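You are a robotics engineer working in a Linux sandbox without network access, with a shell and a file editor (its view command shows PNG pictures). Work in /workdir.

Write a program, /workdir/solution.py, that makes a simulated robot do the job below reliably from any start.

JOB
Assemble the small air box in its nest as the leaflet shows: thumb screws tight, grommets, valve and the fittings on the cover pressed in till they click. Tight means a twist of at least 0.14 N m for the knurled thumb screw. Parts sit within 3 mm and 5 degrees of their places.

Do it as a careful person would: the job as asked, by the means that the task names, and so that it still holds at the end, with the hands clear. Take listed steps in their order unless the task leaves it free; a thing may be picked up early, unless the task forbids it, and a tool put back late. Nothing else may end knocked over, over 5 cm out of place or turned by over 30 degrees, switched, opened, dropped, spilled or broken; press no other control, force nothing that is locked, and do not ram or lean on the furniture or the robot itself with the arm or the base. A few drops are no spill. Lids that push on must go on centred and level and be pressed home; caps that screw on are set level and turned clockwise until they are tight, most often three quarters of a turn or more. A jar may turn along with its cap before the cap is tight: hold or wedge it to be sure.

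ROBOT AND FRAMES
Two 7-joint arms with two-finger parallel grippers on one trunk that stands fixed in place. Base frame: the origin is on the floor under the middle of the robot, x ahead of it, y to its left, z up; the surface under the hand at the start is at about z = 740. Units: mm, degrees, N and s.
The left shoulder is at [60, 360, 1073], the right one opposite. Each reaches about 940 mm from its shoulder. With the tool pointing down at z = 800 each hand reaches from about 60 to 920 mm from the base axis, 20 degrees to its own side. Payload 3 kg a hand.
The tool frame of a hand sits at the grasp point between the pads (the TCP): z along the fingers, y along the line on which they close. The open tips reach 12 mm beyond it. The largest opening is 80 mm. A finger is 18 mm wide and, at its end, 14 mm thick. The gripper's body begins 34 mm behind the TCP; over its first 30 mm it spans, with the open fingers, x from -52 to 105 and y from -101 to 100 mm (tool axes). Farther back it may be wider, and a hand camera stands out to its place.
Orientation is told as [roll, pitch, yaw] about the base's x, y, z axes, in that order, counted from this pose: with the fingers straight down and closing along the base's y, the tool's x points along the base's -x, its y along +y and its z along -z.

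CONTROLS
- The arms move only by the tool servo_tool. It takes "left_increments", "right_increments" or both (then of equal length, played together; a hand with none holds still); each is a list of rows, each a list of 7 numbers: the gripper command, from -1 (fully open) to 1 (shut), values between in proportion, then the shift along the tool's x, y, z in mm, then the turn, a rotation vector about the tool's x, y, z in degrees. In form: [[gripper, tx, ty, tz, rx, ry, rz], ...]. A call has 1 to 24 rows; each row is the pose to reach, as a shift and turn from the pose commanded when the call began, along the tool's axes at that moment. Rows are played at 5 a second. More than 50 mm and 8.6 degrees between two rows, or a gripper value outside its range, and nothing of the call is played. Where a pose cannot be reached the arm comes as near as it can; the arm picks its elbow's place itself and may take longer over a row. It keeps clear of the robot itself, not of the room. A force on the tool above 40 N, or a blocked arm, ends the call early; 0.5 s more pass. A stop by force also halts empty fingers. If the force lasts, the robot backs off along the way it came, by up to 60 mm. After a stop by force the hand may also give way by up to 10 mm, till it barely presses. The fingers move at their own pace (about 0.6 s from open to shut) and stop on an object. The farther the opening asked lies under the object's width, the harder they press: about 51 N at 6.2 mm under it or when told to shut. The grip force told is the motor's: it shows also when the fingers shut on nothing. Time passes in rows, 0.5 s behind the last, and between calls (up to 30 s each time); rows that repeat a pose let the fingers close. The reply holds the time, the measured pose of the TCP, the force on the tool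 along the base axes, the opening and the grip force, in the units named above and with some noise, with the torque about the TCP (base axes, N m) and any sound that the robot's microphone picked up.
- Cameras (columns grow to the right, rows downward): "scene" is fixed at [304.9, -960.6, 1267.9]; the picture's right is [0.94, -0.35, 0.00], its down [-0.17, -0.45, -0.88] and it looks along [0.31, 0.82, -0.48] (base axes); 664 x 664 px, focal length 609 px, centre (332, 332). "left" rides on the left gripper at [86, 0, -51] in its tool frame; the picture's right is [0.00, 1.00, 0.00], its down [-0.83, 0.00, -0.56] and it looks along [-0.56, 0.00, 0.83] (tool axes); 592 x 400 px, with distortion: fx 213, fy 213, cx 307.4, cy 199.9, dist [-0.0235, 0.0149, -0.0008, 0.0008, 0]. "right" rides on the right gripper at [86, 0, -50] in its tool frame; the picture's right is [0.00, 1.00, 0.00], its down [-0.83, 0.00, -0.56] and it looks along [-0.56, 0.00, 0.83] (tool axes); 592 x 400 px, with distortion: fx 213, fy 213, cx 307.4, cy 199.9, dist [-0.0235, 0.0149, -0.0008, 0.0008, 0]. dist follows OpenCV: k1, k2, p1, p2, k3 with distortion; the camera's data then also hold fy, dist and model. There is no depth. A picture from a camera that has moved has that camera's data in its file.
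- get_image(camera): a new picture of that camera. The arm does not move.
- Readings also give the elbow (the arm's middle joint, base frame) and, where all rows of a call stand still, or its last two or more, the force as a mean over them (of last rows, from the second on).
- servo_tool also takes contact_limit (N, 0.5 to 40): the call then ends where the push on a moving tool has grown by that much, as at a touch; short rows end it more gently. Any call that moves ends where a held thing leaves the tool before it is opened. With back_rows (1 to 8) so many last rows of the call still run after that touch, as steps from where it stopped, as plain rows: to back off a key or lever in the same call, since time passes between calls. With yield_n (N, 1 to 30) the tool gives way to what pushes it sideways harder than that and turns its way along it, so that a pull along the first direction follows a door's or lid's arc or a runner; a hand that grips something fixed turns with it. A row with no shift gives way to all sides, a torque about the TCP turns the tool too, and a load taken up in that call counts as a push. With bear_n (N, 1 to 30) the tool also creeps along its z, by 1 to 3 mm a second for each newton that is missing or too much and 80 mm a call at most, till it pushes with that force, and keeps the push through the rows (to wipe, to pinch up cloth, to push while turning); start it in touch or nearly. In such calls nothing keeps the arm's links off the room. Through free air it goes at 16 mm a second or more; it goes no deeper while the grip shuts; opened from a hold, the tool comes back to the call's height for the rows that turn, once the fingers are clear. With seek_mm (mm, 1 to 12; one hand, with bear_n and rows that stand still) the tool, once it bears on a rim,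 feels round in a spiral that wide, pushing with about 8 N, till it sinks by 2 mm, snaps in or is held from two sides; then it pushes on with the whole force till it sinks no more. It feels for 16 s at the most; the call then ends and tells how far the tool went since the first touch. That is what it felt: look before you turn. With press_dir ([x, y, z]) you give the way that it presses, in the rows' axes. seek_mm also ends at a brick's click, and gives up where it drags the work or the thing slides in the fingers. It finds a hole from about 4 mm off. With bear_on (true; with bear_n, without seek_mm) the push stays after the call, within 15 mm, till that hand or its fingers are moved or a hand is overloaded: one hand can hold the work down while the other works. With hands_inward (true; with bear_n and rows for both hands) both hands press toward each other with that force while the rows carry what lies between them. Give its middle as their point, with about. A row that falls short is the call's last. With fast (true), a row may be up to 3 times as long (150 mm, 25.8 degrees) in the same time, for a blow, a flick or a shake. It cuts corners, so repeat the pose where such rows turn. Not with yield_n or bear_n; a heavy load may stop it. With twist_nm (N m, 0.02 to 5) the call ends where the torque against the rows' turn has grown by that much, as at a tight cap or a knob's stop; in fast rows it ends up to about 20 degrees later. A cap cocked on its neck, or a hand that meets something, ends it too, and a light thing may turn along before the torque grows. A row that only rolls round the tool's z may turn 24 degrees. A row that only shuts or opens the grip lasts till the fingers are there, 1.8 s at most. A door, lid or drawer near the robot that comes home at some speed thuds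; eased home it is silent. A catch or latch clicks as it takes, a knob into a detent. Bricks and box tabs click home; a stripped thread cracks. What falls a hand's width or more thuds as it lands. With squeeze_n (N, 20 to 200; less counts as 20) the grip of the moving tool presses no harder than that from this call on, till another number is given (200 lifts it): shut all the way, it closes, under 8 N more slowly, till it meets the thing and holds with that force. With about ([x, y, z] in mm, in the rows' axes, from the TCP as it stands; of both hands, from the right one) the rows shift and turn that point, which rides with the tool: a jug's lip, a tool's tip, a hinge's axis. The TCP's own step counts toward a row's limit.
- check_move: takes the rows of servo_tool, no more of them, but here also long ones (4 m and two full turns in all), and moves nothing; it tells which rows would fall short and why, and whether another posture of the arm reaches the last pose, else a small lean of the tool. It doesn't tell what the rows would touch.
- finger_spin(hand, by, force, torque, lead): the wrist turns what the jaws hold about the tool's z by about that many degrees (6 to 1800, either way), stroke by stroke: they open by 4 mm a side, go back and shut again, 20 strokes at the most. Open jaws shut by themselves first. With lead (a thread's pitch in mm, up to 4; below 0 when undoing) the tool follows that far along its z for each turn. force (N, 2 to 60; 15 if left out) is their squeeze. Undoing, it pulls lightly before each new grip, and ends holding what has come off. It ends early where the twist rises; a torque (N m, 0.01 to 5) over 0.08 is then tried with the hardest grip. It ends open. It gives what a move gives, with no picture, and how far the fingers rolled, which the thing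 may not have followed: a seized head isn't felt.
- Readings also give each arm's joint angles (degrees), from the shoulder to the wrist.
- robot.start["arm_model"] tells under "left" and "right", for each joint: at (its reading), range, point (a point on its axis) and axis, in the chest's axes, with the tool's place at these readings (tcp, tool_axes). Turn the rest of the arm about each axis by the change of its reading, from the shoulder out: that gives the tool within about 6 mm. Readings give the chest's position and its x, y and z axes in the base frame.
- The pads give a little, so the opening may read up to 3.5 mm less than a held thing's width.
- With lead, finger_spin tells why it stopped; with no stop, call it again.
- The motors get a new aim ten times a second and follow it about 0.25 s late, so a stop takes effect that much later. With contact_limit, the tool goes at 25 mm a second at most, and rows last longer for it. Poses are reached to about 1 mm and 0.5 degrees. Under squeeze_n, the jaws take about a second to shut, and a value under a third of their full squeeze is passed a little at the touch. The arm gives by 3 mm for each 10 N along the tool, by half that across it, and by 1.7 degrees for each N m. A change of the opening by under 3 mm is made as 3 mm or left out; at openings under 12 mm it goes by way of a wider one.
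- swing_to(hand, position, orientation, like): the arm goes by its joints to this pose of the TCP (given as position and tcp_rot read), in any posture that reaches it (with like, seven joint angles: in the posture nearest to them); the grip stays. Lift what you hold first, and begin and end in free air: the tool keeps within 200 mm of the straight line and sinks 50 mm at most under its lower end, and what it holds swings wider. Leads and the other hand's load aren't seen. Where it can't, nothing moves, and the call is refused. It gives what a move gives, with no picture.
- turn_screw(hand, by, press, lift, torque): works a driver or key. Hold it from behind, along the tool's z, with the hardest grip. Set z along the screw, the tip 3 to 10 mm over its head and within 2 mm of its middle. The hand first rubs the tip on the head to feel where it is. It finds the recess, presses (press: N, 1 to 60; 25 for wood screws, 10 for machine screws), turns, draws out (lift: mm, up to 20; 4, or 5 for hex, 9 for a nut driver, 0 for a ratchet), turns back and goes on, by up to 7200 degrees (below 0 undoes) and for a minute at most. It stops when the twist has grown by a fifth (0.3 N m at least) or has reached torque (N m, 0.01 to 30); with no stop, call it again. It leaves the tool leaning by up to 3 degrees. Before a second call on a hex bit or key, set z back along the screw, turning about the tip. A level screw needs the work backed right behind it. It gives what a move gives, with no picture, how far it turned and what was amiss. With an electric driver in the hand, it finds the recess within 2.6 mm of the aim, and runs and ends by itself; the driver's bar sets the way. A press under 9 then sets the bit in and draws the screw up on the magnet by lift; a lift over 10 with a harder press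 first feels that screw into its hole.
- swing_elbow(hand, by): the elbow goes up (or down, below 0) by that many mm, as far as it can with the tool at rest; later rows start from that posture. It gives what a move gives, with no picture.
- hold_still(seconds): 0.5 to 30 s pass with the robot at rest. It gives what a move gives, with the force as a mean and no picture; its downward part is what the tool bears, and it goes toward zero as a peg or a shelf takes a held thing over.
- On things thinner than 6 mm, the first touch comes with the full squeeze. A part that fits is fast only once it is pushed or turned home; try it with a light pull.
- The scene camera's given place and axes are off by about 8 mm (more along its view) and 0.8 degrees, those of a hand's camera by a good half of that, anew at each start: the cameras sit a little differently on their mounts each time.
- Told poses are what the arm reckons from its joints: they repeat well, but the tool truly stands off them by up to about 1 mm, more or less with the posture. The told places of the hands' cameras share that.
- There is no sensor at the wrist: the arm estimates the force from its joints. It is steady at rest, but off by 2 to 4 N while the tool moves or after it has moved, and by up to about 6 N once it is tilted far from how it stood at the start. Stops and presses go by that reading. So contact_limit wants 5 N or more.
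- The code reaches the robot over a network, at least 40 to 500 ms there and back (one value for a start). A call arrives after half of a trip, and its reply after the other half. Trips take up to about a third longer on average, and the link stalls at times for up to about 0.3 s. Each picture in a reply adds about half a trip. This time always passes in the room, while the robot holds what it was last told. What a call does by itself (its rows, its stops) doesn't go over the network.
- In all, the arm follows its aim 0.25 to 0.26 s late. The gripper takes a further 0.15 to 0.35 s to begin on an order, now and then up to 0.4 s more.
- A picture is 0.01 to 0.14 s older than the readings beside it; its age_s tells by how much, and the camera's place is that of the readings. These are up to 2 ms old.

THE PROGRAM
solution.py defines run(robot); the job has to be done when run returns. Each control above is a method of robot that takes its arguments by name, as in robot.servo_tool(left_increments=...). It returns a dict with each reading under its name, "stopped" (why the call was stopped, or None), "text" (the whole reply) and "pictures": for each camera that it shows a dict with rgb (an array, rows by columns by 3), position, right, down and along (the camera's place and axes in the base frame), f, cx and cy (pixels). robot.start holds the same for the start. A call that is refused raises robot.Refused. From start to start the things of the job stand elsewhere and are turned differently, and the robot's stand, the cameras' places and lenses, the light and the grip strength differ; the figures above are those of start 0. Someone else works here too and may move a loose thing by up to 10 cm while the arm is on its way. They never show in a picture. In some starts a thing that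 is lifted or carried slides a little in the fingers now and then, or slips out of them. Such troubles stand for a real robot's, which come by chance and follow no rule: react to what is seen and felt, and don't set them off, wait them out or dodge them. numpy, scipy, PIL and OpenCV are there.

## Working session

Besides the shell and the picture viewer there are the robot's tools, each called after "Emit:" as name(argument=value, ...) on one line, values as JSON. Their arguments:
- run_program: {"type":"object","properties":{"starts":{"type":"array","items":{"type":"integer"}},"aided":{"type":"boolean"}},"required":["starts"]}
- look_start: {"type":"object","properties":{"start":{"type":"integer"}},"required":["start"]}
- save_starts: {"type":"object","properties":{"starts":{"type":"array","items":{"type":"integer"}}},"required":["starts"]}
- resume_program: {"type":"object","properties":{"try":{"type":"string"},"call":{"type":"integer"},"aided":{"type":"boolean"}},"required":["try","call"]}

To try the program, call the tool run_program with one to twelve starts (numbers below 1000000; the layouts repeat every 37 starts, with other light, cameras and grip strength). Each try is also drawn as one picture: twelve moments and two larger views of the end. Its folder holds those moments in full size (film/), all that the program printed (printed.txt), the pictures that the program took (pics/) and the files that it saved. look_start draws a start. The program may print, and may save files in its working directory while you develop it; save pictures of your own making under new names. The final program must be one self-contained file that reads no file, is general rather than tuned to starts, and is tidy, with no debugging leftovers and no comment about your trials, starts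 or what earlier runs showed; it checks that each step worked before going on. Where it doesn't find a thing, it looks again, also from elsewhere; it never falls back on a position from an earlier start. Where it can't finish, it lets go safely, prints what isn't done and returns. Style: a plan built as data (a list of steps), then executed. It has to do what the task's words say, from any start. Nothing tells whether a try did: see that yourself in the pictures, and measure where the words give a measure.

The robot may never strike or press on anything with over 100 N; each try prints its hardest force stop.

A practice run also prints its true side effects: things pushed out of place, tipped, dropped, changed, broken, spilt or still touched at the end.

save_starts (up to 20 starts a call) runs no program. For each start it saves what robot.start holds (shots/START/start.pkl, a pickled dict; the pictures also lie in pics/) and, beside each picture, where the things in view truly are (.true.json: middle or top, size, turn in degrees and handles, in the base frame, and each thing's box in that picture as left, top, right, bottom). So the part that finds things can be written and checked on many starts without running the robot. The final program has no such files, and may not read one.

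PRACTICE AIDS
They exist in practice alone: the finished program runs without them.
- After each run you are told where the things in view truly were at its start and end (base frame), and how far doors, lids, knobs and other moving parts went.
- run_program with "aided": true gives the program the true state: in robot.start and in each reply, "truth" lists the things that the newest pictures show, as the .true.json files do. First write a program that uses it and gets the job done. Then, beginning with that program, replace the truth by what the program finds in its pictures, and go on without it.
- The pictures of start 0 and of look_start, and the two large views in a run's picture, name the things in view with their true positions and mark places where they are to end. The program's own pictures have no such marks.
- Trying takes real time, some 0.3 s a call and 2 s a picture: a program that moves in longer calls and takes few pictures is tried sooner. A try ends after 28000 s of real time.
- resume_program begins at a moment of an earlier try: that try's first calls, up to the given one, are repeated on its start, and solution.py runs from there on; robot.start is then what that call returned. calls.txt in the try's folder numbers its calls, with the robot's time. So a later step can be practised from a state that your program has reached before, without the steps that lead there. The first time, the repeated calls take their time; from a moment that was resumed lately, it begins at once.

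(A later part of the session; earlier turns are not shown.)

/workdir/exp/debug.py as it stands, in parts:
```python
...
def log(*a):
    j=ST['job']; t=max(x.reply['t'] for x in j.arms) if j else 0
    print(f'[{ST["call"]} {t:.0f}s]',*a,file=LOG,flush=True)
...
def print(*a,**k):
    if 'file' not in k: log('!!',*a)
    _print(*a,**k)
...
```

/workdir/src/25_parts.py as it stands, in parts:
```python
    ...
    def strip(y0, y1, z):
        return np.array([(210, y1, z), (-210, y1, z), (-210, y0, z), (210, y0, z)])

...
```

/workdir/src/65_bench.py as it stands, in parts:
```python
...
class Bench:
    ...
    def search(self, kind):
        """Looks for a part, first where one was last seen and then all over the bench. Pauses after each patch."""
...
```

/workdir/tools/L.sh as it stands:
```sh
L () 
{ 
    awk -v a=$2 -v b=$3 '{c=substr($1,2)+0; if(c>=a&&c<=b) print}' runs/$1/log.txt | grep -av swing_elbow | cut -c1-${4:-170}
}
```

```bash
cd /workdir; for e in $(ls -t exp/e*.py | head -5); do echo "#### $e"; cat $e | cut -c1-220 | head -40; done | head -120; for r in 043 044 045 046 047 048; do echo "## $r"; wc -l runs/${r}_*/log.txt; done
```

```text
#### exp/e50.py

def run(robot):
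    L,R=begin(robot,'042_start123'); L.asked=0.76*15.5
    S=Seis(robot); top=L.pose
    def rep(tag,A=L):
        r=A.reply; out(tag,'t%.0f'%r['t'],np.round(np.array(r['left_position'])-top[:3,3],1),r['left_force'],'R',r['right_position'],r['right_force'],r.get('heard') or '',(r.get('stopped') or '')[:150],S()[:12],where(S,'
    L.move(raised(top,25)); rep('up')
    H=frame((560,6,815),turn(Z,90)@turn(Y,-28)@DOWN)
    R.follow(R.chain.sweep(R.pose,raised(H,90)),0); R.move(raised(H,8)); R.feel(raised(H,-6)); rep('touch',R)
    R.bear(20,6,bear_on=True); rep('bear_on',R); out(R.reply['text'])
    for k in range(3):
        L.feel(raised(top,1)); rep('feel air')
        L.move(raised(top,25)); rep('  up')
    L.feel(raised(top,1)); rep('feel air'); 
    L.feel(raised(top,-7)); rep('feel in'); out(L.reply['text'])
    L.move(raised(top,25)); rep('  up')
    # position hold
    R.move(raised(R.pose,10)); R.feel(raised(H,-6)); rep('touch',R)
    R.bear(6); rep('bear6',R)
    Rm=R.pose[:3,:3]; d=Rm@np.diag([.15,.15,.3])@Rm.T@np.array([0,0,-15.]); out(d)
    T=shifted(R.pose,d); R.play(between(R.pose,T,1)+[T]*3); rep('pos',R)
    for k in range(2):
        L.feel(raised(top,1)); rep('feel air')
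        L.move(raised(top,25)); rep('  up')
    for dd in [(0,0),(1,0),(-1,0),(0,1.5)]:
        L.move(shifted(top,(*dd,1))); rep(' hover')
        L.feel(shifted(top,(*dd,-7))); rep(f'feel in {dd}')
    L.bear(20,3,seek_mm=3); rep('seek')
    L.move(raised(L.pose,10)); rep('  up')
#### exp/e2.py
def run(robot):
    L,R=arms(robot)
    over(R,tool((400,-520,1000)))
    pick(L,tool((715,353,749+23.5),-90),21.6)
    T=tool(hp(EARS[1],17+23.5),90)
    over(L,up(T,16)); v=pic(L,'grommet over'); h=house(L,v)
    T=shifted(T,h[:3,3]-H[:3,3]); L.settle(up(T,16))
    L.move(up(T,-3),speed=8,contact_limit=6); say(L,'lower')
    L.jaws(36); L.move(up(L.pose,25)); pic(L,'grommet in')
    P=up(T,-5.5+12); L.move(up(P,10),0); L.play([L.pose]*8,bear_n=6); say(L,'touch')
    for n in(12,18,24,30): L.play([L.pose]*5,bear_n=n); say(L,'press%d'%n)
    L.move(up(L.pose,30))
    for kind,P,g,w,z in(('grid',flat(715,354,740,-97),13,10.7,33.3),('filter',flat(417,272,740,-96),36,10.5,42)):
        G=tool(P[:3,3]+g*Z,heading(P)); pick(L,G,w); rel=inverse(G)@P
        S=H@flat(0,0,z); T=S@inverse(rel); hov=up(T,72-z)
        over(L,hov); v=pic(L,kind+' over'); h=house(L,v); rel=inverse(L.pose)@held(L,v,kind,L.pose@rel)
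        T=flat(*h[:2,3],h[2,3]+z,-90)@inverse(rel); print('seat',T[:3,3]); L.move(up(T,72-z)); L.settle(up(T,72-z))
        L.move(up(T,-5),speed=10,contact_limit=6); say(L,'lower')
        L.play([L.pose]*8,bear_n=12); say(L,'bear')
        L.jaws(28); L.move(up(L.pose,60)); v=pic(L,kind+' in'); house(L,v,kind,S)
    over(L,tool((400,400,1000)))
    P=flat(538.5,-383.2,740,116); G=tool(place(P,[46,0,52]),116-90); pick(R,G,44,50); rel=inverse(G)@P
    S=H@flat(0,0,62); T=S@inverse(rel); print(heading(T))
    over(R,up(T,25)); v=pic(R,'cover over'); rel=inverse(R.pose)@held(R,v,'cover',R.pose@rel); print(R.joints)
    T=S@inverse(rel); print('seat',T[:3,3]); R.move(up(T,12)); R.settle(up(T,12))
    R.move(up(T,-5),speed=8,contact_limit=6); say(R,'lower')
    R.play([R.pose]*8,bear_n=12); say(R,'bear'); R.play([R.pose]*8,bear_n=25); say(R,'bear')
    R.jaws(62); R.move(up(R.pose,40)); v=pic(R,'cover in'); house(R,v,'cover',S)
    for yaw in(0,90):
        over(R,tool((610,-50,940),yaw),940); v=pic(R,'cover'); house(R,v,'cover',S)
#### exp/e1.py
def run(robot):
    L,R=arms(robot)
    R.move(tool((400,-520,1000)))
    # grommet
    pick(L,tool((523,140,740+23.5),-90),21.6); pic(L,'grommet held')
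    T=tool(hp(EARS[0],24.8-10.1+23.5),-90)
    over(L,up(T,16)); v=pic(L,'grommet over')
    h=fit(Thing('housing',SHAPES['housing'],H),[v],stiff=LEVEL); print(h.pose[:3,3],h.score)
    T=shifted(T,h.pose[:3,3]-H[:3,3]); print('seat',T[:3,3]); L.settle(up(T,16))
    L.move(up(T,-3),speed=8,contact_limit=6); say(L,'lower')
    L.play([L.pose]*10,bear_n=15); say(L,'bear15')
    L.play([L.pose]*10,bear_n=30); say(L,'bear30')
    L.jaws(36); L.move(up(L.pose,25)); pic(L,'grommet in')
    press(L,T[:3,3]-5.5*Z,-90)
    # bush
    pick(L,tool((491,-80,740+30),-90),13.4); pic(L,'bush held')
    B=up(T,-23.5+18-17.1+30); print('seat',B[:3,3])
    over(L,up(B,23)); pic(L,'bush over')
    L.move(up(B,-3),speed=8,contact_limit=6); say(L,'lower')
    L.play([L.pose]*10,bear_n=15); say(L,'bear15')
    L.play([L.pose]*10,bear_n=30); say(L,'bear30')
    L.jaws(28); L.move(up(L.pose,25)); pic(L,'bush in')
    press(L,B[:3,3]-5*Z,-90)
    # valve
    pick(L,tool((625,108,740+23),-90),15.5); pic(L,'valve held')
    T=tool(hp(VALVE_BOSS,19.3-8+23),-90)
    over(L,up(T,14)); v=pic(L,'valve over')
    h=fit(Thing('housing',SHAPES['housing'],H),[v],stiff=LEVEL); print(h.pose[:3,3],h.score)
    T=shifted(T,h.pose[:3,3]-H[:3,3]); print('seat',T[:3,3]); L.settle(up(T,14))
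    L.move(up(T,-3),speed=8,contact_limit=6); say(L,'lower')
    L.jaws(28); L.move(up(L.pose,15)); pic(L,'valve in')
    press(L,T[:3,3]-5*Z,-90)
    over(L,tool((400,400,1000)))
    # baffle
    pick(R,tool((625,-568,740+26),-74+90),11.5); pic(R,'baffle held')
    T=tool(hp((-18,0),9.5+26),0)
    over(R,up(T,30)); v=pic(R,'baffle over')
    h=fit(Thing('housing',SHAPES['housing'],H),[v],stiff=LEVEL); print(h.pose[:3,3],h.score)
    T=shifted(T,h.pose[:3,3]-H[:3,3]); print('seat',T[:3,3]); R.settle(up(T,30))
    R.move(up(T,-3),speed=8,contact_limit=6); say(R,'lower')
## 043
## 044
## 045
## 046
## 047
## 048wc: 'runs/043_*/log.txt': No such file or directory
wc: 'runs/044_*/log.txt': No such file or directory
wc: 'runs/045_*/log.txt': No such file or directory
wc: 'runs/046_*/log.txt': No such file or directory
wc: 'runs/047_*/log.txt': No such file or directory
wc: 'runs/048_*/log.txt': No such file or directory
```

```bash
cd /workdir; for r in 043 044 045 046 047; do echo "## $r"; awk '/^def run\(robot\)/{n++} {if(n==2)print}' runs/${r}_*/solution.py | cut -c1-200 | head -24; cat runs/${r}_*/out.txt | cut -c1-150 | head -26; done | head -190
```

```text
## 043
def run(robot):
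    L,R=begin(robot,'042_start123'); L.asked=0.76*15.5
    S=Seis(robot); top=L.pose; out(top[:3,3],dict((k,v) for k,v in things(S.p,'housing')[0].items()))
    for n in ('valve','grommet','bush'): out(n,[(x['centre'],x.get('tilt')) for x in things(S.p,n)])
    # slow steps, aligned as believed
    for z in np.arange(783.5,777.9,-0.75):
        L.play([raised(top,z-top[2,3])]*2,contact_limit=6); show(L,f'z{z}'); out('      ',S())
        if L.trouble: break
    L.move(top); show(L,'up'); out('      ',S())
    for tag,d,r in [('same',(0,0),(0,0))]*2+[('x+',(1,0),(0,0)),('x-',(-1,0),(0,0)),('y+',(0,1),(0,0)),('y-',(0,-1),(0,0)),('rx+',(0,0),(3,0)),('rx-',(0,0),(-3,0)),('ry+',(0,0),(0,3)),('ry-',(0,0),(0,
        T=shifted(top,(*d,0)); p=top[:3,3]-22*Z
        T=twisted(T,turn(top[:3,0],r[0])@turn(top[:3,1],r[1]),p)
        L.move(T); L.settle(T); L.feel(raised(T,-10)); show(L,tag); out('      ',np.round(L.torque,2),S())
        L.move(T); show(L,'  up'); out('      ',S())
## 044
def run(robot):
    L,R=begin(robot,'042_start123'); L.asked=0.76*15.5
    S=Seis(robot); top=L.pose; out(top[:3,3],[x['name'] for x in things(S.p,'')])
    for n in ('valve','grommet','bush'): out(n,[(x['centre'],x.get('tilt')) for x in things(S.p,n)])
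    # slow steps, aligned as believed
    for z in np.arange(783.5,777.9,-0.75):
        L.play([raised(top,z-top[2,3])]*2,contact_limit=6); show(L,f'z{z}'); out('      ',S())
        if L.trouble: break
    L.move(top); show(L,'up'); out('      ',S())
    for tag,d,r in [('same',(0,0),(0,0))]*2+[('x+',(1,0),(0,0)),('x-',(-1,0),(0,0)),('y+',(0,1),(0,0)),('y-',(0,-1),(0,0)),('rx+',(0,0),(3,0)),('rx-',(0,0),(-3,0)),('ry+',(0,0),(0,3)),('ry-',(0,0),(0,
        T=shifted(top,(*d,0)); p=top[:3,3]-22*Z
        T=twisted(T,turn(top[:3,0],r[0])@turn(top[:3,1],r[1]),p)
        L.move(T); L.settle(T); L.feel(raised(T,-10)); show(L,tag); out('      ',np.round(L.torque,2),S())
        L.move(T); show(L,'  up'); out('      ',S())
[541.8 150.9 784.6] ['water baffle', 'support grid', 'small filter element', 'small air box cover', 'brass bush', 'brass bush', 'brass bush', 'flow st
valve [([537.0, 156.0, 773.0], 4)]
grommet [([526.0, -18.0, 766.0], 0), ([525.0, 218.0, 766.0], 0), ([594.0, -18.0, 766.0], 0)]
bush [([525.0, -18.0, 771.0], 0), ([525.0, 218.0, 771.0], 0), ([593.0, -18.0, 771.0], 0)]
z783.5 t1038.7 [542.0, 150.6, 783.4] F [0.3, -0.9, 0.9] w 14.7 21.1  
       [0 0 0] sc  co  ho 
z782.75 t1040.3 [541.7, 150.5, 782.7] F [-0.6, 0.4, 1.4] w 14.7 20.9  
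       [0 0 0] sc  co  ho 
z782.0 t1041.9 [541.3, 151.7, 781.7] F [-0.9, -0.6, 1.4] w 14.7 20.9  
       [0 0 0] sc  co  ho 
z781.25 t1043.5 [541.9, 150.7, 781.6] F [-0.9, -0.6, 1.5] w 14.7 20.9  
       [0 0 0] sc  co  ho 
z780.5 t1045.1 [542.3, 150.5, 780.8] F [1.0, 0.0, 3.5] w 14.7 21.0  
       [0 0 0] sc  co  ho 
z779.75 t1046.7 [542.3, 150.5, 780.0] F [0.7, 2.0, 4.8] w 14.7 20.9  
       [0 0 0] sc  co  ho 
z779.0 t1048.2 [542.3, 150.6, 779.8] F [2.5, 0.5, 5.1] w 14.7 20.9  
       [0 0 0] sc  co  ho 
z778.25 t1049.9 [542.5, 150.6, 779.2] F [1.9, 0.5, 7.5] w 14.7 20.8  
       [0 0 0] sc  co  ho 
up t1051.5 [539.5, 150.5, 781.1] F [-1.5, 0.1, 0.1] w 14.7 20.8  
       [0 0 0] sc  co  ho 
same t1058.5 [542.2, 150.7, 779.4] F [-1.3, 1.2, 2.1] w 14.7 20.6  stopped in row 6 (left hand): the force on the tool changed 
       [-0.1 -0.1  0.1] [0 1 0] sc  co  ho 
  up t1060.1 [542.1, 150.5, 784.0] F [-0.9, -0.4, -0.1] w 14.7 21.4  
       [0 0 0] sc  co  ho 
## 045
def run(robot):
    L,R=begin(robot,'042_start123'); L.asked=0.76*15.5
    S=Seis(robot); top=L.pose
    def rep(tag): show(L,tag); out('      ',S()[:12],where(S,'valve','baffle','grommet'))
    hi=raised(top,3); go(L,hi)
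    for rnd in range(2):
      for d in (Y,-X,X):
        L.play(between(L.pose,shifted(hi,45*d),3)+[shifted(hi,45*d)],contact_limit=8); rep(f'push{d}')
        go(L,hi)
    rep('back')
    for dx,dy in [(0,0),(1,0),(-1,0),(0,1),(0,-1)]:
        T=shifted(top,(dx,dy,-1.5)); go(L,T); L.settle(T); L.jaws(28); rep(f'drop {dx},{dy}')
        v=things(S.p,'valve')[0]
        if v['tilt']>12 or v['centre'][2]<764: break
        T=raised(top,-5); go(L,T); L.settle(T); L.jaws(18.7); L.jaws(15.3); L.jaws(11.8); rep('  grip')
        go(L,hi); rep('  lift')
push[0. 1. 0.] t1041.0 [541.4, 163.5, 788.4] F [-0.1, -1.9, 0.5] w 14.7 20.4  stopped in row 8 (left hand): the force on the tool changed 
       [0 0 0] sc   va 536,169,776t4 ba 559,118,762t0 gr 526,-18,766t0 526,218,766t0 594,-17,766t0
push[-1. -0. -0.] t1045.4 [525.8, 150.9, 789.0] F [2.0, -0.2, 2.5] w 14.7 20.3 pop, pop stopped in row 9 (left hand): the force on the tool changed 
       [123 15 55]  va 521,156,777t4 ba 560,118,762t0 gr 525,-18,766t0 524,218,766t2 593,-18,766t1
push[1. 0. 0.] t1051.4 [586.9, 150.6, 787.2] F [-2.1, 1.5, 1.3] w 14.7 20.7  
       [0 15 1] sc  va 582,156,775t4 ba 561,118,762t0 gr 526,-17,766t0 526,219,766t0 594,-18,766t0
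push[0. 1. 0.] t1055.8 [542.4, 163.4, 787.9] F [-0.2, -2.0, 0.9] w 14.7 20.7  stopped in row 8 (left hand): the force on the tool changed 
       [0 1 1] sc   va 537,169,776t5 ba 561,119,762t0 gr 526,-18,766t0 526,218,766t0 595,-17,766t0
push[-1. -0. -0.] t1060.0 [526.0, 151.2, 788.7] F [2.9, 0.8, 2.1] w 14.7 20.9  stopped in row 8 (left hand): the force on the tool changed 
       [0 0 0] sc   va 521,157,777t4 ba 560,119,762t0 gr 525,-18,766t0 525,218,767t0 594,-17,767t0
push[1. 0. 0.] t1066.0 [586.6, 150.8, 786.8] F [-4.4, -0.4, 1.7] w 14.7 20.7  
       [0 1 1] sc   va 582,156,775t5 ba 561,118,762t0 gr 526,-17,766t0 526,219,766t0 594,-18,766t0
back t1068.2 [542.5, 150.9, 787.1] F [0.6, 0.3, 0.7] w 14.7 20.6  
       [0 0 0] sc   va 537,156,775t5 ba 561,118,762t0 gr 526,-17,766t0 526,219,766t0 594,-18,766t0
drop 0,0 t1074.8 [541.3, 150.5, 783.8] F [-1.2, 1.0, 0.3] w 27.8 0.1  
       [0 0 0] sc   va 541,157,765t36 ba 561,118,762t0 gr 526,-17,766t0 526,219,766t0 594,-18,766t0
## 046
def run(robot):
    L,R=begin(robot,'042_start123'); L.asked=0.76*15.5
    S=Seis(robot); top=L.pose; cmd=[top]
    def to(T,n=1,hold=1,**k):
        steps=inverse(cmd[0])@np.array(between(cmd[0],T,n)+[T]*hold)
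        rows=np.c_[np.full(len(steps),1-L.asked/40),steps[:,:3,3],rotvec(steps[:,:3,:3])]
        L.read(robot.servo_tool(left_increments=rows.tolist(),**k)); cmd[0]=L.pose if L.trouble else T
    def rep(tag): r=L.reply; out(tag,np.round(L.pose[:3,3]-top[:3,3],1),r['left_force'],r.get('heard') or '',L.trouble[30:60],S()[:12],where(S,'valve','baffle'))
    for d in [(1,0),(-1,0),(0,1),(0,-1),(1,0),(-1,0),(1,1),(-1,-1),(1.5,0),(-1.5,0)]:
        T=shifted(top,(*d,0)); to(T,5)
        to(raised(T,-3),1.5); to(raised(T,-6.5),0.4); rep(f'{d}')
        to(raised(T,-3),0.5); to(T,2); rep('     up')
(1, 0) [ 1.2  0.1 -4.8] [-1.9, 1.4, 4.8]   [0 0 0] sc   va 538,156,768t2 ba 559,119,762t0
     up [ 0.9  0.  -0.2] [-1.1, 0.8, 0.1]   [0 0 0] sc   va 538,156,772t2 ba 559,119,762t0
(-1, 0) [ 0.2  0.6 -4.6] [1.0, 2.9, 3.3]   [0 0 0] sc   va 537,156,768t1 ba 559,118,762t0
     up [-0.5  0.  -0.3] [-0.9, 0.5, 0.5]   [0 0 0] sc   va 536,156,773t2 ba 559,118,762t0
(0, 1) [ 0.   0.7 -5.1] [-1.6, 1.2, 5.1]   [0 0 0] sc   va 537,157,768t3 ba 559,119,762t0
     up [-0.4  0.9 -0.3] [-0.5, 0.0, -0.5]   [0 0 0] sc   va 537,157,772t3 ba 559,119,762t0
(0, -1) [ 0.4 -0.6 -4.8] [1.0, 2.0, 3.9]   [0 -1 1] sc  va 537,155,768t2 ba 560,118,762t0
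     up [ 0.1 -0.6  0.2] [-0.5, 0.6, -0.1]   [0 -1 0] sc  va 537,155,773t2 ba 560,118,762t0
(1, 0) [ 1.1 -0.3 -5.4] [-1.7, 0.5, 4.3]   [45 58 41] s va 538,156,768t1 ba 559,118,762t0
     up [0.7 0.3 0.2] [-0.9, 1.1, -0.2]   [0 0 0] sc   va 538,156,773t1 ba 559,118,762t0
(-1, 0) [-0.5  0.4 -5.5] [-0.3, 1.0, 2.5] pop  [111 0 42] s va 537,156,768t6 ba 560,117,762t0
     up [-0.7  0.3 -0.5] [-0.9, 2.1, -0.4]   [0 0 0] sc   va 537,156,773t6 ba 560,117,762t0
(1, 1) [ 0.4  0.8 -5.3] [-2.6, 1.9, 2.9]   [3 0 17] sc  va 538,157,768t5 ba 561,118,762t0
     up [ 0.8  1.1 -0.4] [0.3, 0.5, -0.9]   [45 0 49] sc va 538,157,773t4 ba 561,119,762t0
(-1, -1) [-0.3 -0.9 -5.2] [-0.4, 1.4, 2.9]   [0 0 0] sc   va 537,155,768t4 ba 561,119,762t0
     up [-1.4 -0.8  0.1] [-0.4, 0.8, -1.1]   [-1 0 35] sc va 536,155,774t4 ba 560,117,762t0
(1.5, 0) [ 1.   0.  -5.8] [-2.3, 0.1, 4.0]   [35 0 1] sc  va 538,156,768t3 ba 560,118,762t0
     up [ 1.5  0.9 -0.6] [-1.3, 1.4, -1.1]   [0 0 0] sc   va 539,157,773t3 ba 560,118,762t0
(-1.5, 0) [-1.3 -0.1 -5. ] [-1.7, 1.0, 5.7]   [0 0 0] sc   va 536,156,768t3 ba 560,118,762t0
     up [-1.4  0.5  0.2] [-0.5, 1.1, 0.1]   [16 0 1] sc  va 536,156,774t7 ba 560,118,762t0
## 047
def run(robot):
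    L,R=begin(robot,'042_start123'); L.asked=0.76*15.5
    S=Seis(robot); top=L.pose; cmd=[top]
    H=frame((560,6,815),turn(Z,90)@turn(Y,-28)@DOWN); out(R.chain.solve(H[None]))
    R.follow(R.chain.sweep(R.pose,raised(H,90)),0); R.move(raised(H,8)); R.feel(raised(H,-6)); show(R,'touch')
    R.bear(20,6,bear_on=True); show(R,'bear'); out(S()[:12])
    def to(T,n=1,hold=1,**k):
        steps=inverse(cmd[0])@np.array(between(cmd[0],T,n)+[T]*hold)
        rows=np.c_[np.full(len(steps),1-L.asked/40),steps[:,:3,3],rotvec(steps[:,:3,:3])]
        L.read(robot.servo_tool(left_increments=rows.tolist(),**k)); cmd[0]=L.pose if L.trouble else T
    def rep(tag): r=L.reply; out(tag,np.round(L.pose[:3,3]-top[:3,3],1),r['left_force'],r['right_force'],r.get('heard') or '',L.trouble[30:60],S()[:12],where(S,'valve','baffle'))
    for d in [(1,0),(-1,0),(0,1),(0,-1),(1,0),(-1,0),(1,1),(-1,-1),(1.5,0),(-1.5,0)]:
        T=shifted(top,(*d,0)); to(T,5)
        to(raised(T,-6.5),1.5); rep(f'{d}')
        to(T,2); rep('     up')
(array([[  35.1,   58.7,   59.3,   26.5, -107.9]]), array([19.9]))
touch t1044.6 [559.9, 6.2, 818.0] F [1.4, -0.2, 0.7] w 0.0 37.9  stopped in row 5 (right hand): the force on the tool changed
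bear t1046.6 [560.2, 6.5, 817.8] F [-4.3, -3.2, 19.9] w 0.0 38.1  
[0 0 0] sc  
(1, 0) [ 0.9 -0.4 -4.9] [-1.5, 0.3, 5.5] [-4.2, -3.3, 19.6]   [0 0 0] sc   va 538,156,768t3 ba 560,118,762t0
     up [0.6 0.1 0. ] [-1.0, -0.4, -0.4] [-4.3, -3.4, 19.9]   [0 0 0] sc   va 537,156,773t3 ba 560,118,762t0
(-1, 0) [ 0.4  0.  -5. ] [1.9, 1.1, 4.6] [-4.1, -3.1, 20.0]   [0 0 0] sc   va 537,156,768t2 ba 560,118,762t0
     up [-1.5  0.   0.2] [-1.0, -0.2, -0.5] [-4.2, -3.1, 20.1]   [0 0 0] sc   va 536,156,773t2 ba 560,118,762t0
(0, 1) [-0.3  0.6 -4.7] [-0.8, -0.1, 2.9] [-3.9, -2.9, 19.7]   [0 0 0] sc   va 537,156,768t3 ba 560,118,762t0
     up [-0.7  1.1  0. ] [-0.4, 1.7, -0.3] [-3.9, -3.1, 19.5]   [0 0 0] sc   va 537,157,773t3 ba 560,118,762t0
(0, -1) [-0.1  0.  -5. ] [-0.1, 3.8, 5.9] [-3.7, -2.9, 19.7]   [0 0 0] sc   va 537,156,768t3 ba 560,118,762t0
     up [-0.4 -1.2  0.2] [-1.1, 0.7, -0.3] [-3.9, -3.1, 19.8]   [0 0 0] sc   va 537,155,773t2 ba 560,118,762t0
(1, 0) [ 1.4  0.3 -5. ] [-1.1, 1.6, 3.1] [-3.1, -2.1, 19.7]   [0 2 0] sc   va 538,156,768t2 ba 560,118,762t0
     up [0.7 0.7 0. ] [-0.5, 0.5, -0.4] [-3.5, -2.4, 19.6]   [0 0 0] sc   va 538,156,773t2 ba 560,118,762t0
(-1, 0) [-1.6 -0.3 -4.3] [-0.4, 1.7, 5.1] [-3.1, -2.1, 19.7]   [0 0 0] sc   va 536,156,769t2 ba 560,118,762t0
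     up [-1.8  0.2  0.5] [-1.5, 1.5, -1.5] [-3.3, -2.3, 20.1]   [0 0 0] sc   va 535,156,774t2 ba 560,118,762t0
(1, 1) [ 0.8  0.5 -5.3] [-1.6, 1.2, 4.1] [-3.3, -2.0, 19.7]   [0 0 0] sc   va 538,156,768t3 ba 560,118,762t0
     up [0.6 0.9 0.1] [0.0, -0.3, -0.4] [-3.4, -2.2, 19.9]   [0 0 0] sc   va 538,157,773t3 ba 560,118,762t0
(-1, -1) [-1.4 -1.2 -4.2] [-3.8, 0.9, 5.5] [-3.0, -2.2, 19.6]   [0 0 0] sc   va 536,155,769t2 ba 560,118,762t0
     up [-1.5 -0.6  0.5] [-0.1, 0.3, -0.3] [-3.4, -2.3, 19.9]   [0 0 0] sc   va 536,155,774t2 ba 560,118,762t0
(1.5, 0) [ 0.9  0.4 -5.2] [-3.5, 3.5, 4.8] [-3.2, -2.1, 19.7]   [0 0 0] sc   va 538,156,768t2 ba 560,118,762t0
     up [ 1.4 -0.1  0.6] [-0.6, 0.5, -1.2] [-3.5, -2.3, 20.0]   [0 0 0] sc   va 538,156,774t2 ba 560,118,762t0
(-1.5, 0) [-1.8  0.  -4.3] [-2.4, 1.7, 5.1] [-3.1, -2.1, 19.6]   [0 0 0] sc   va 535,156,769t2 ba 560,118,762t0
     up [-1.8  0.4 -0.4] [0.3, 0.0, -1.4] [-3.4, -2.2, 19.6]   [0 0 0] sc   va 535,156,773t2 ba 560,118,762t0
```

```bash
cd /workdir; . tools/L.sh; F="grep -av truth\|swing\|posture\|look.over"; L 052_start154 110 146 150 | $F | grep -av "measured [^g]\|measured gri"; echo; L 052_start155 150 190 150 | $F| grep -av "measured [^g]\|measured gri"; echo; L 052_start155 1095 1125 150 | $F | grep -av "measured [^b]"; echo; grep -ah -B1 "REFUTED baffle" runs/052_start15[035]/log.txt | grep -a measured | awk '{for(i=1;i<=NF;i++) if($i~/^s0/) printf "%s ",$i}'; echo; grep -ah "measured baffle" runs/0[345]2_start*/log.txt | grep -a "moved [01]\." | awk '{for(i=1;i<=NF;i++) if($i~/^s0/) print $i}' | sort | tr '\n' ' '
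```

```text
[117 174s]     feel -0.3 z773.8 xy[0.  0.3] 
[119 176s]     grip True w12.1/21.6 gf26.7
[121 178s] !! fit part (grommet): the grommet is not in the hand
[144 208s]   stock(8 views): grommet[701.   74.4 759.4] t0 s0.76 | missing []
[144 208s] STEP 1 fit_part grommet try 2 cpu 26

[150 223s]   measured grommet[645.1  -3.9 752.6] t150 s0.52 local [-46.2  84.9  12.6] moved 0.9 6 (was s0.52)
[150 223s]   way R w13/27 u30r7y-23-u0y150 t180 (3.1/3.1) > R w13/27 d30y120-u44y180 t90 (1.9/4.4) > R w22/36 d30y180-u60y-75 t0H (0.5/1.6)
[158 249s]     feel -0.5 z764.4 xy[-0.6 -0.2] 
[160 252s]     grip True w8.9/13.0 gf8.5
[162 254s] !! fit part (grommet): the grommet is not in the hand
[185 286s]   stock(8 views): grommet[667.4   6.5 748.8] t67 s0.62 | missing ['screw', 'cap']
[186 286s] STEP 3 fit_part grommet try 2 cpu 49

[1101 1702s]   measured baffle[641.  -55.2 751. ] t0 s0.34 local [ 5.1 80.8 11. ] moved 9.0 12 (was s0.40)
[1101 1702s]   way None
[1101 1702s]   way L w21/35 u45y-165-d30y-150 t75 (0.7/1.0)
[1108 1722s]   way L w21/35 u45y-165-d30y-150 t75 (0.7/1.0)
[1119 1748s]     feel 0.2 z785.7 xy[ 0.1 -0. ] 
[1122 1753s]     grip True w20.7/21.3 gf34.1
[1123 1754s] !! fit part (baffle): the left arm stopped: stopped in row 4 (left hand): the held thing left the tool; the commanded pose is now the mea

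s0.21 s0.51) s0.26 s0.31) s0.26 s0.36) s0.30 s0.33) s0.26 s0.34) s0.26 s0.34) s0.27 s0.32) s0.28 s0.36) s0.29 s0.32) s0.26 s0.38) s0.26 s0.33) s0.14 s0.35) s0.08 s0.53) s0.30 s0.38) s0.34 s0.34) s0.32 s0.34) s0.31 s0.40) s0.16 s0.33) s0.27 s0.33) s0.26 s0.31) s0.37 s0.44) s0.29 s0.38) s0.27 s0.35) s0.18 s0.30) s0.25 s0.34) s0.22 s0.46) s0.08 s0.34) s0.26 s0.31) s0.21 s0.30) s0.30 s0.32) s0.24 s0.32) s0.11 s0.35) s0.16 s0.33) 
s0.24 s0.26 s0.29 s0.30 s0.30 s0.30 s0.30 s0.31 s0.31 s0.31 s0.31) s0.31) s0.31) s0.31) s0.31) s0.32 s0.32 s0.32) s0.32) s0.32) s0.32) s0.33 s0.33 s0.33 s0.33 s0.33) s0.34 s0.34) s0.34) s0.35 s0.35 s0.35) s0.36 s0.36 s0.36) s0.36) s0.37 s0.37 s0.37) s0.38 s0.38 s0.38) s0.38) s0.38) s0.38) s0.38) s0.39 s0.39) s0.39) s0.40 s0.40 s0.41 s0.41) s0.42 s0.42 s0.42) s0.42) s0.43 s0.43 s0.44 s0.44) s0.44) s0.45 s0.45) s0.45) s0.47 s0.47) s0.47) s0.48 s0.48) s0.49) s0.49) s0.49) s0.49) s0.50 s0.51 s0.51 s0.52) s0.53 s0.54 s0.54 s0.54 s0.54) s0.54) s0.54) s0.55 s0.56 s0.56 s0.56 s0.58 s0.58) s0.58) s0.58) s0.58) s0.58) s0.58) s0.59) s0.60) s0.60) s0.60) s0.60) s0.60) s0.60) s0.61 s0.62 s0.63 s0.63 s0.63 s0.63 s0.63) s0.63) s0.64 s0.64) s0.64) s0.65 s0.65) s0.65) s0.65) s0.65) s0.66 s0.66) s0.67 s0.67 s0.67 s0.68 s0.69 s0.69 s0.69 s0.69) s0.70 s0.70 s0.70) s0.70) s0.71 s0.71 s0.71) s0.73 s0.73 s0.74 s0.74 s0.74) s0.74) s0.74) s0.74) s0.74) s0.74) s0.74) s0.76 
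```

```bash
cd /workdir; cat > tools/slips.py <<'EOF'
import sys,glob,re
for d in sorted(sum((glob.glob(f'/workdir/runs/{a}_start*') for a in sys.argv[1:]),[])):
    out=[]; step=''; held=None; n=0; tot=0
    for l in open(d+'/log.txt',errors='ignore'):
        m=re.match(r'\[(\d+) (\d+)s\]',l)
        if not m: continue
        c,t=int(m[1]),int(m[2])
        m=re.search(r'STEP (\d+) (\w+) (\w*)',l)
        if m: step=m[3][:4]; fit=m[2]=='fit_part'; held=None
        if 'grip True' in l and fit: held=t; n+=1; gf=l.split('gf')[1].strip()
        if held and ('released' in l or '!!' in l): tot+=t-held
        if held and 'left the tool' in l: out.append(f'{step}@{c}+{t-held}s gf{gf}')
        m=re.search(r'load \[(.*?)\]',l)
        if held and m and t-held>4 and sum(float(x)**2 for x in m[1].split())>9: out.append(f'({step} slid {sum(float(x)**2 for x in m[1].split())**.5:.0f})')
        if held and '!!' in l: out.append('LOST' if 'left the' in l or 'not in the hand' in l else 'sb')
        if 'released' in l or '!!' in l: held=None
    print(d[-12:],n,'carries',tot,'s:',' '.join(out))
EOF
python3 tools/slips.py 032 042 052
```

```text
032_start105 22 carries 419 s: sb sb
032_start110 20 carries 336 s: sb (scre slid 5)
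/032_start74 28 carries 632 s: 
/032_start77 18 carries 268 s: sb
/032_start79 14 carries 508 s: grom@161+6s gf6.6 grom@161+8s gf6.6 LOST grom@729+0s gf19.1 grom@729+1s gf19.1 LOST LOST (grom slid 4) (grom slid 5) sb grom@1468+4s gf5.9 grom@1468+10s gf5.9 LOST (grom slid 7) sb
/032_start81 11 carries 164 s: grom@271+0s gf27.6 grom@271+1s gf27.6 LOST baff@481+4s gf25.2 baff@481+6s gf25.2 LOST
/032_start83 27 carries 555 s: sb sb
/032_start90 26 carries 539 s: grom@163+0s gf7.0 grom@163+1s gf7.0 LOST (scre slid 6)
042_start113 7 carries 139 s: sb
042_start115 10 carries 680 s: grom@166+6s gf5.7 grom@166+9s gf5.7 LOST LOST grom@263+11s gf4.7 (grom slid 7) sb (grom slid 3) sb
042_start117 20 carries 420 s: (grom slid 3) sb (grom slid 8) (cove slid 4) scre@1007+1s gf34.4 scre@1007+2s gf34.4 LOST
042_start119 8 carries 268 s: 
042_start121 4 carries 230 s: (grom slid 3) (grom slid 3) sb
042_start122 33 carries 931 s: (grom slid 7) (grom slid 3) (grom slid 7) (grom slid 4) grom@756+4s gf28.8 grom@756+8s gf28.8 LOST (grom slid 4) (grom slid 3) sb cove@1154+0s gf36.3 cove@1154+2s gf36.3 LOST cove@1192+0s gf36.2 cove@1192+1s gf36.2 LOST
042_start123 41 carries 900 s: (grom slid 4) (grom slid 4) sb bush@745+1s gf26.5 bush@745+3s gf26.5 LOST bush@1286+4s gf42.5 bush@1286+8s gf42.5 LOST bush@1378+4s gf45.7 bush@1378+5s gf45.7 LOST scre@1631+0s gf45.8 scre@1631+2s gf45.8 LOST (scre slid 3)
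042_start124 17 carries 463 s: (grom slid 4) (grom slid 4) (grom slid 4) (grom slid 3) sb (baff slid 3)
052_start148 3 carries 69 s: (grom slid 7)
052_start149 14 carries 299 s: (grom slid 7)
052_start150 8 carries 170 s: LOST
052_start151 23 carries 679 s: (grom slid 3)
052_start152 4 carries 79 s: LOST grom@260+4s gf5.2
052_start153 8 carries 147 s: 
052_start154 27 carries 549 s: LOST (grom slid 3)
052_start155 24 carries 468 s: LOST (grom slid 7) (grom slid 3) baff@1123+0s gf34.1 baff@1123+1s gf34.1 LOST valv@2328+3s gf17.5 valv@2328+5s gf17.5 LOST (grid slid 4)
052_start156 23 carries 462 s: filt@717+1s gf42.1 filt@717+3s gf42.1 LOST elbo@1370+5s gf38.8 elbo@1370+6s gf38.8 LOST elbo@1422+12s gf39.8 elbo@1422+13s gf39.8 LOST
052_start157 33 carries 848 s: sb grom@1195+2s gf6.5 grom@1195+3s gf6.5 LOST
```

```bash
cd /workdir; ls; wc -l src/*; cat mk.sh
```

```text
exp
log.txt
mk.sh
pics
runs
shots
solution.py
src
src_c10
src_c11
src_c12
src_c4
src_c5
src_c6
src_c7
src_c9
start0
tools
v
    91 src/10_geom.py
   150 src/20_shape.py
   103 src/25_parts.py
    96 src/28_hand.py
   252 src/30_view.py
   179 src/40_arm.py
   323 src/50_find.py
   233 src/60_plan.py
   211 src/65_bench.py
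   471 src/70_job.py
    75 src/80_run.py
  2184 total
#!/bin/bash
# mk.sh [STOP [RUN STEP]] builds a logging solution.py; mk.sh final builds the plain one
cd /workdir
if [ "$1" = final ]; then cat src/[1-8]*.py > solution.py; else
cat src/[1-8]*.py exp/debug.py > solution.py; echo "STOP=${1:-99}" >> solution.py
if [ -n "$2" ]; then r=$2; echo "RESUME=('$r',$3)" >> solution.py; python3 -c "import pickle;print('$r call',pickle.load(open('runs/$r/state$3.pkl','rb'))['call'])"; else echo "RESUME=None" >> solution.py; fi; fi
python3 -c "import solution" && python3 -m pyflakes solution.py 2>/dev/null | head
```

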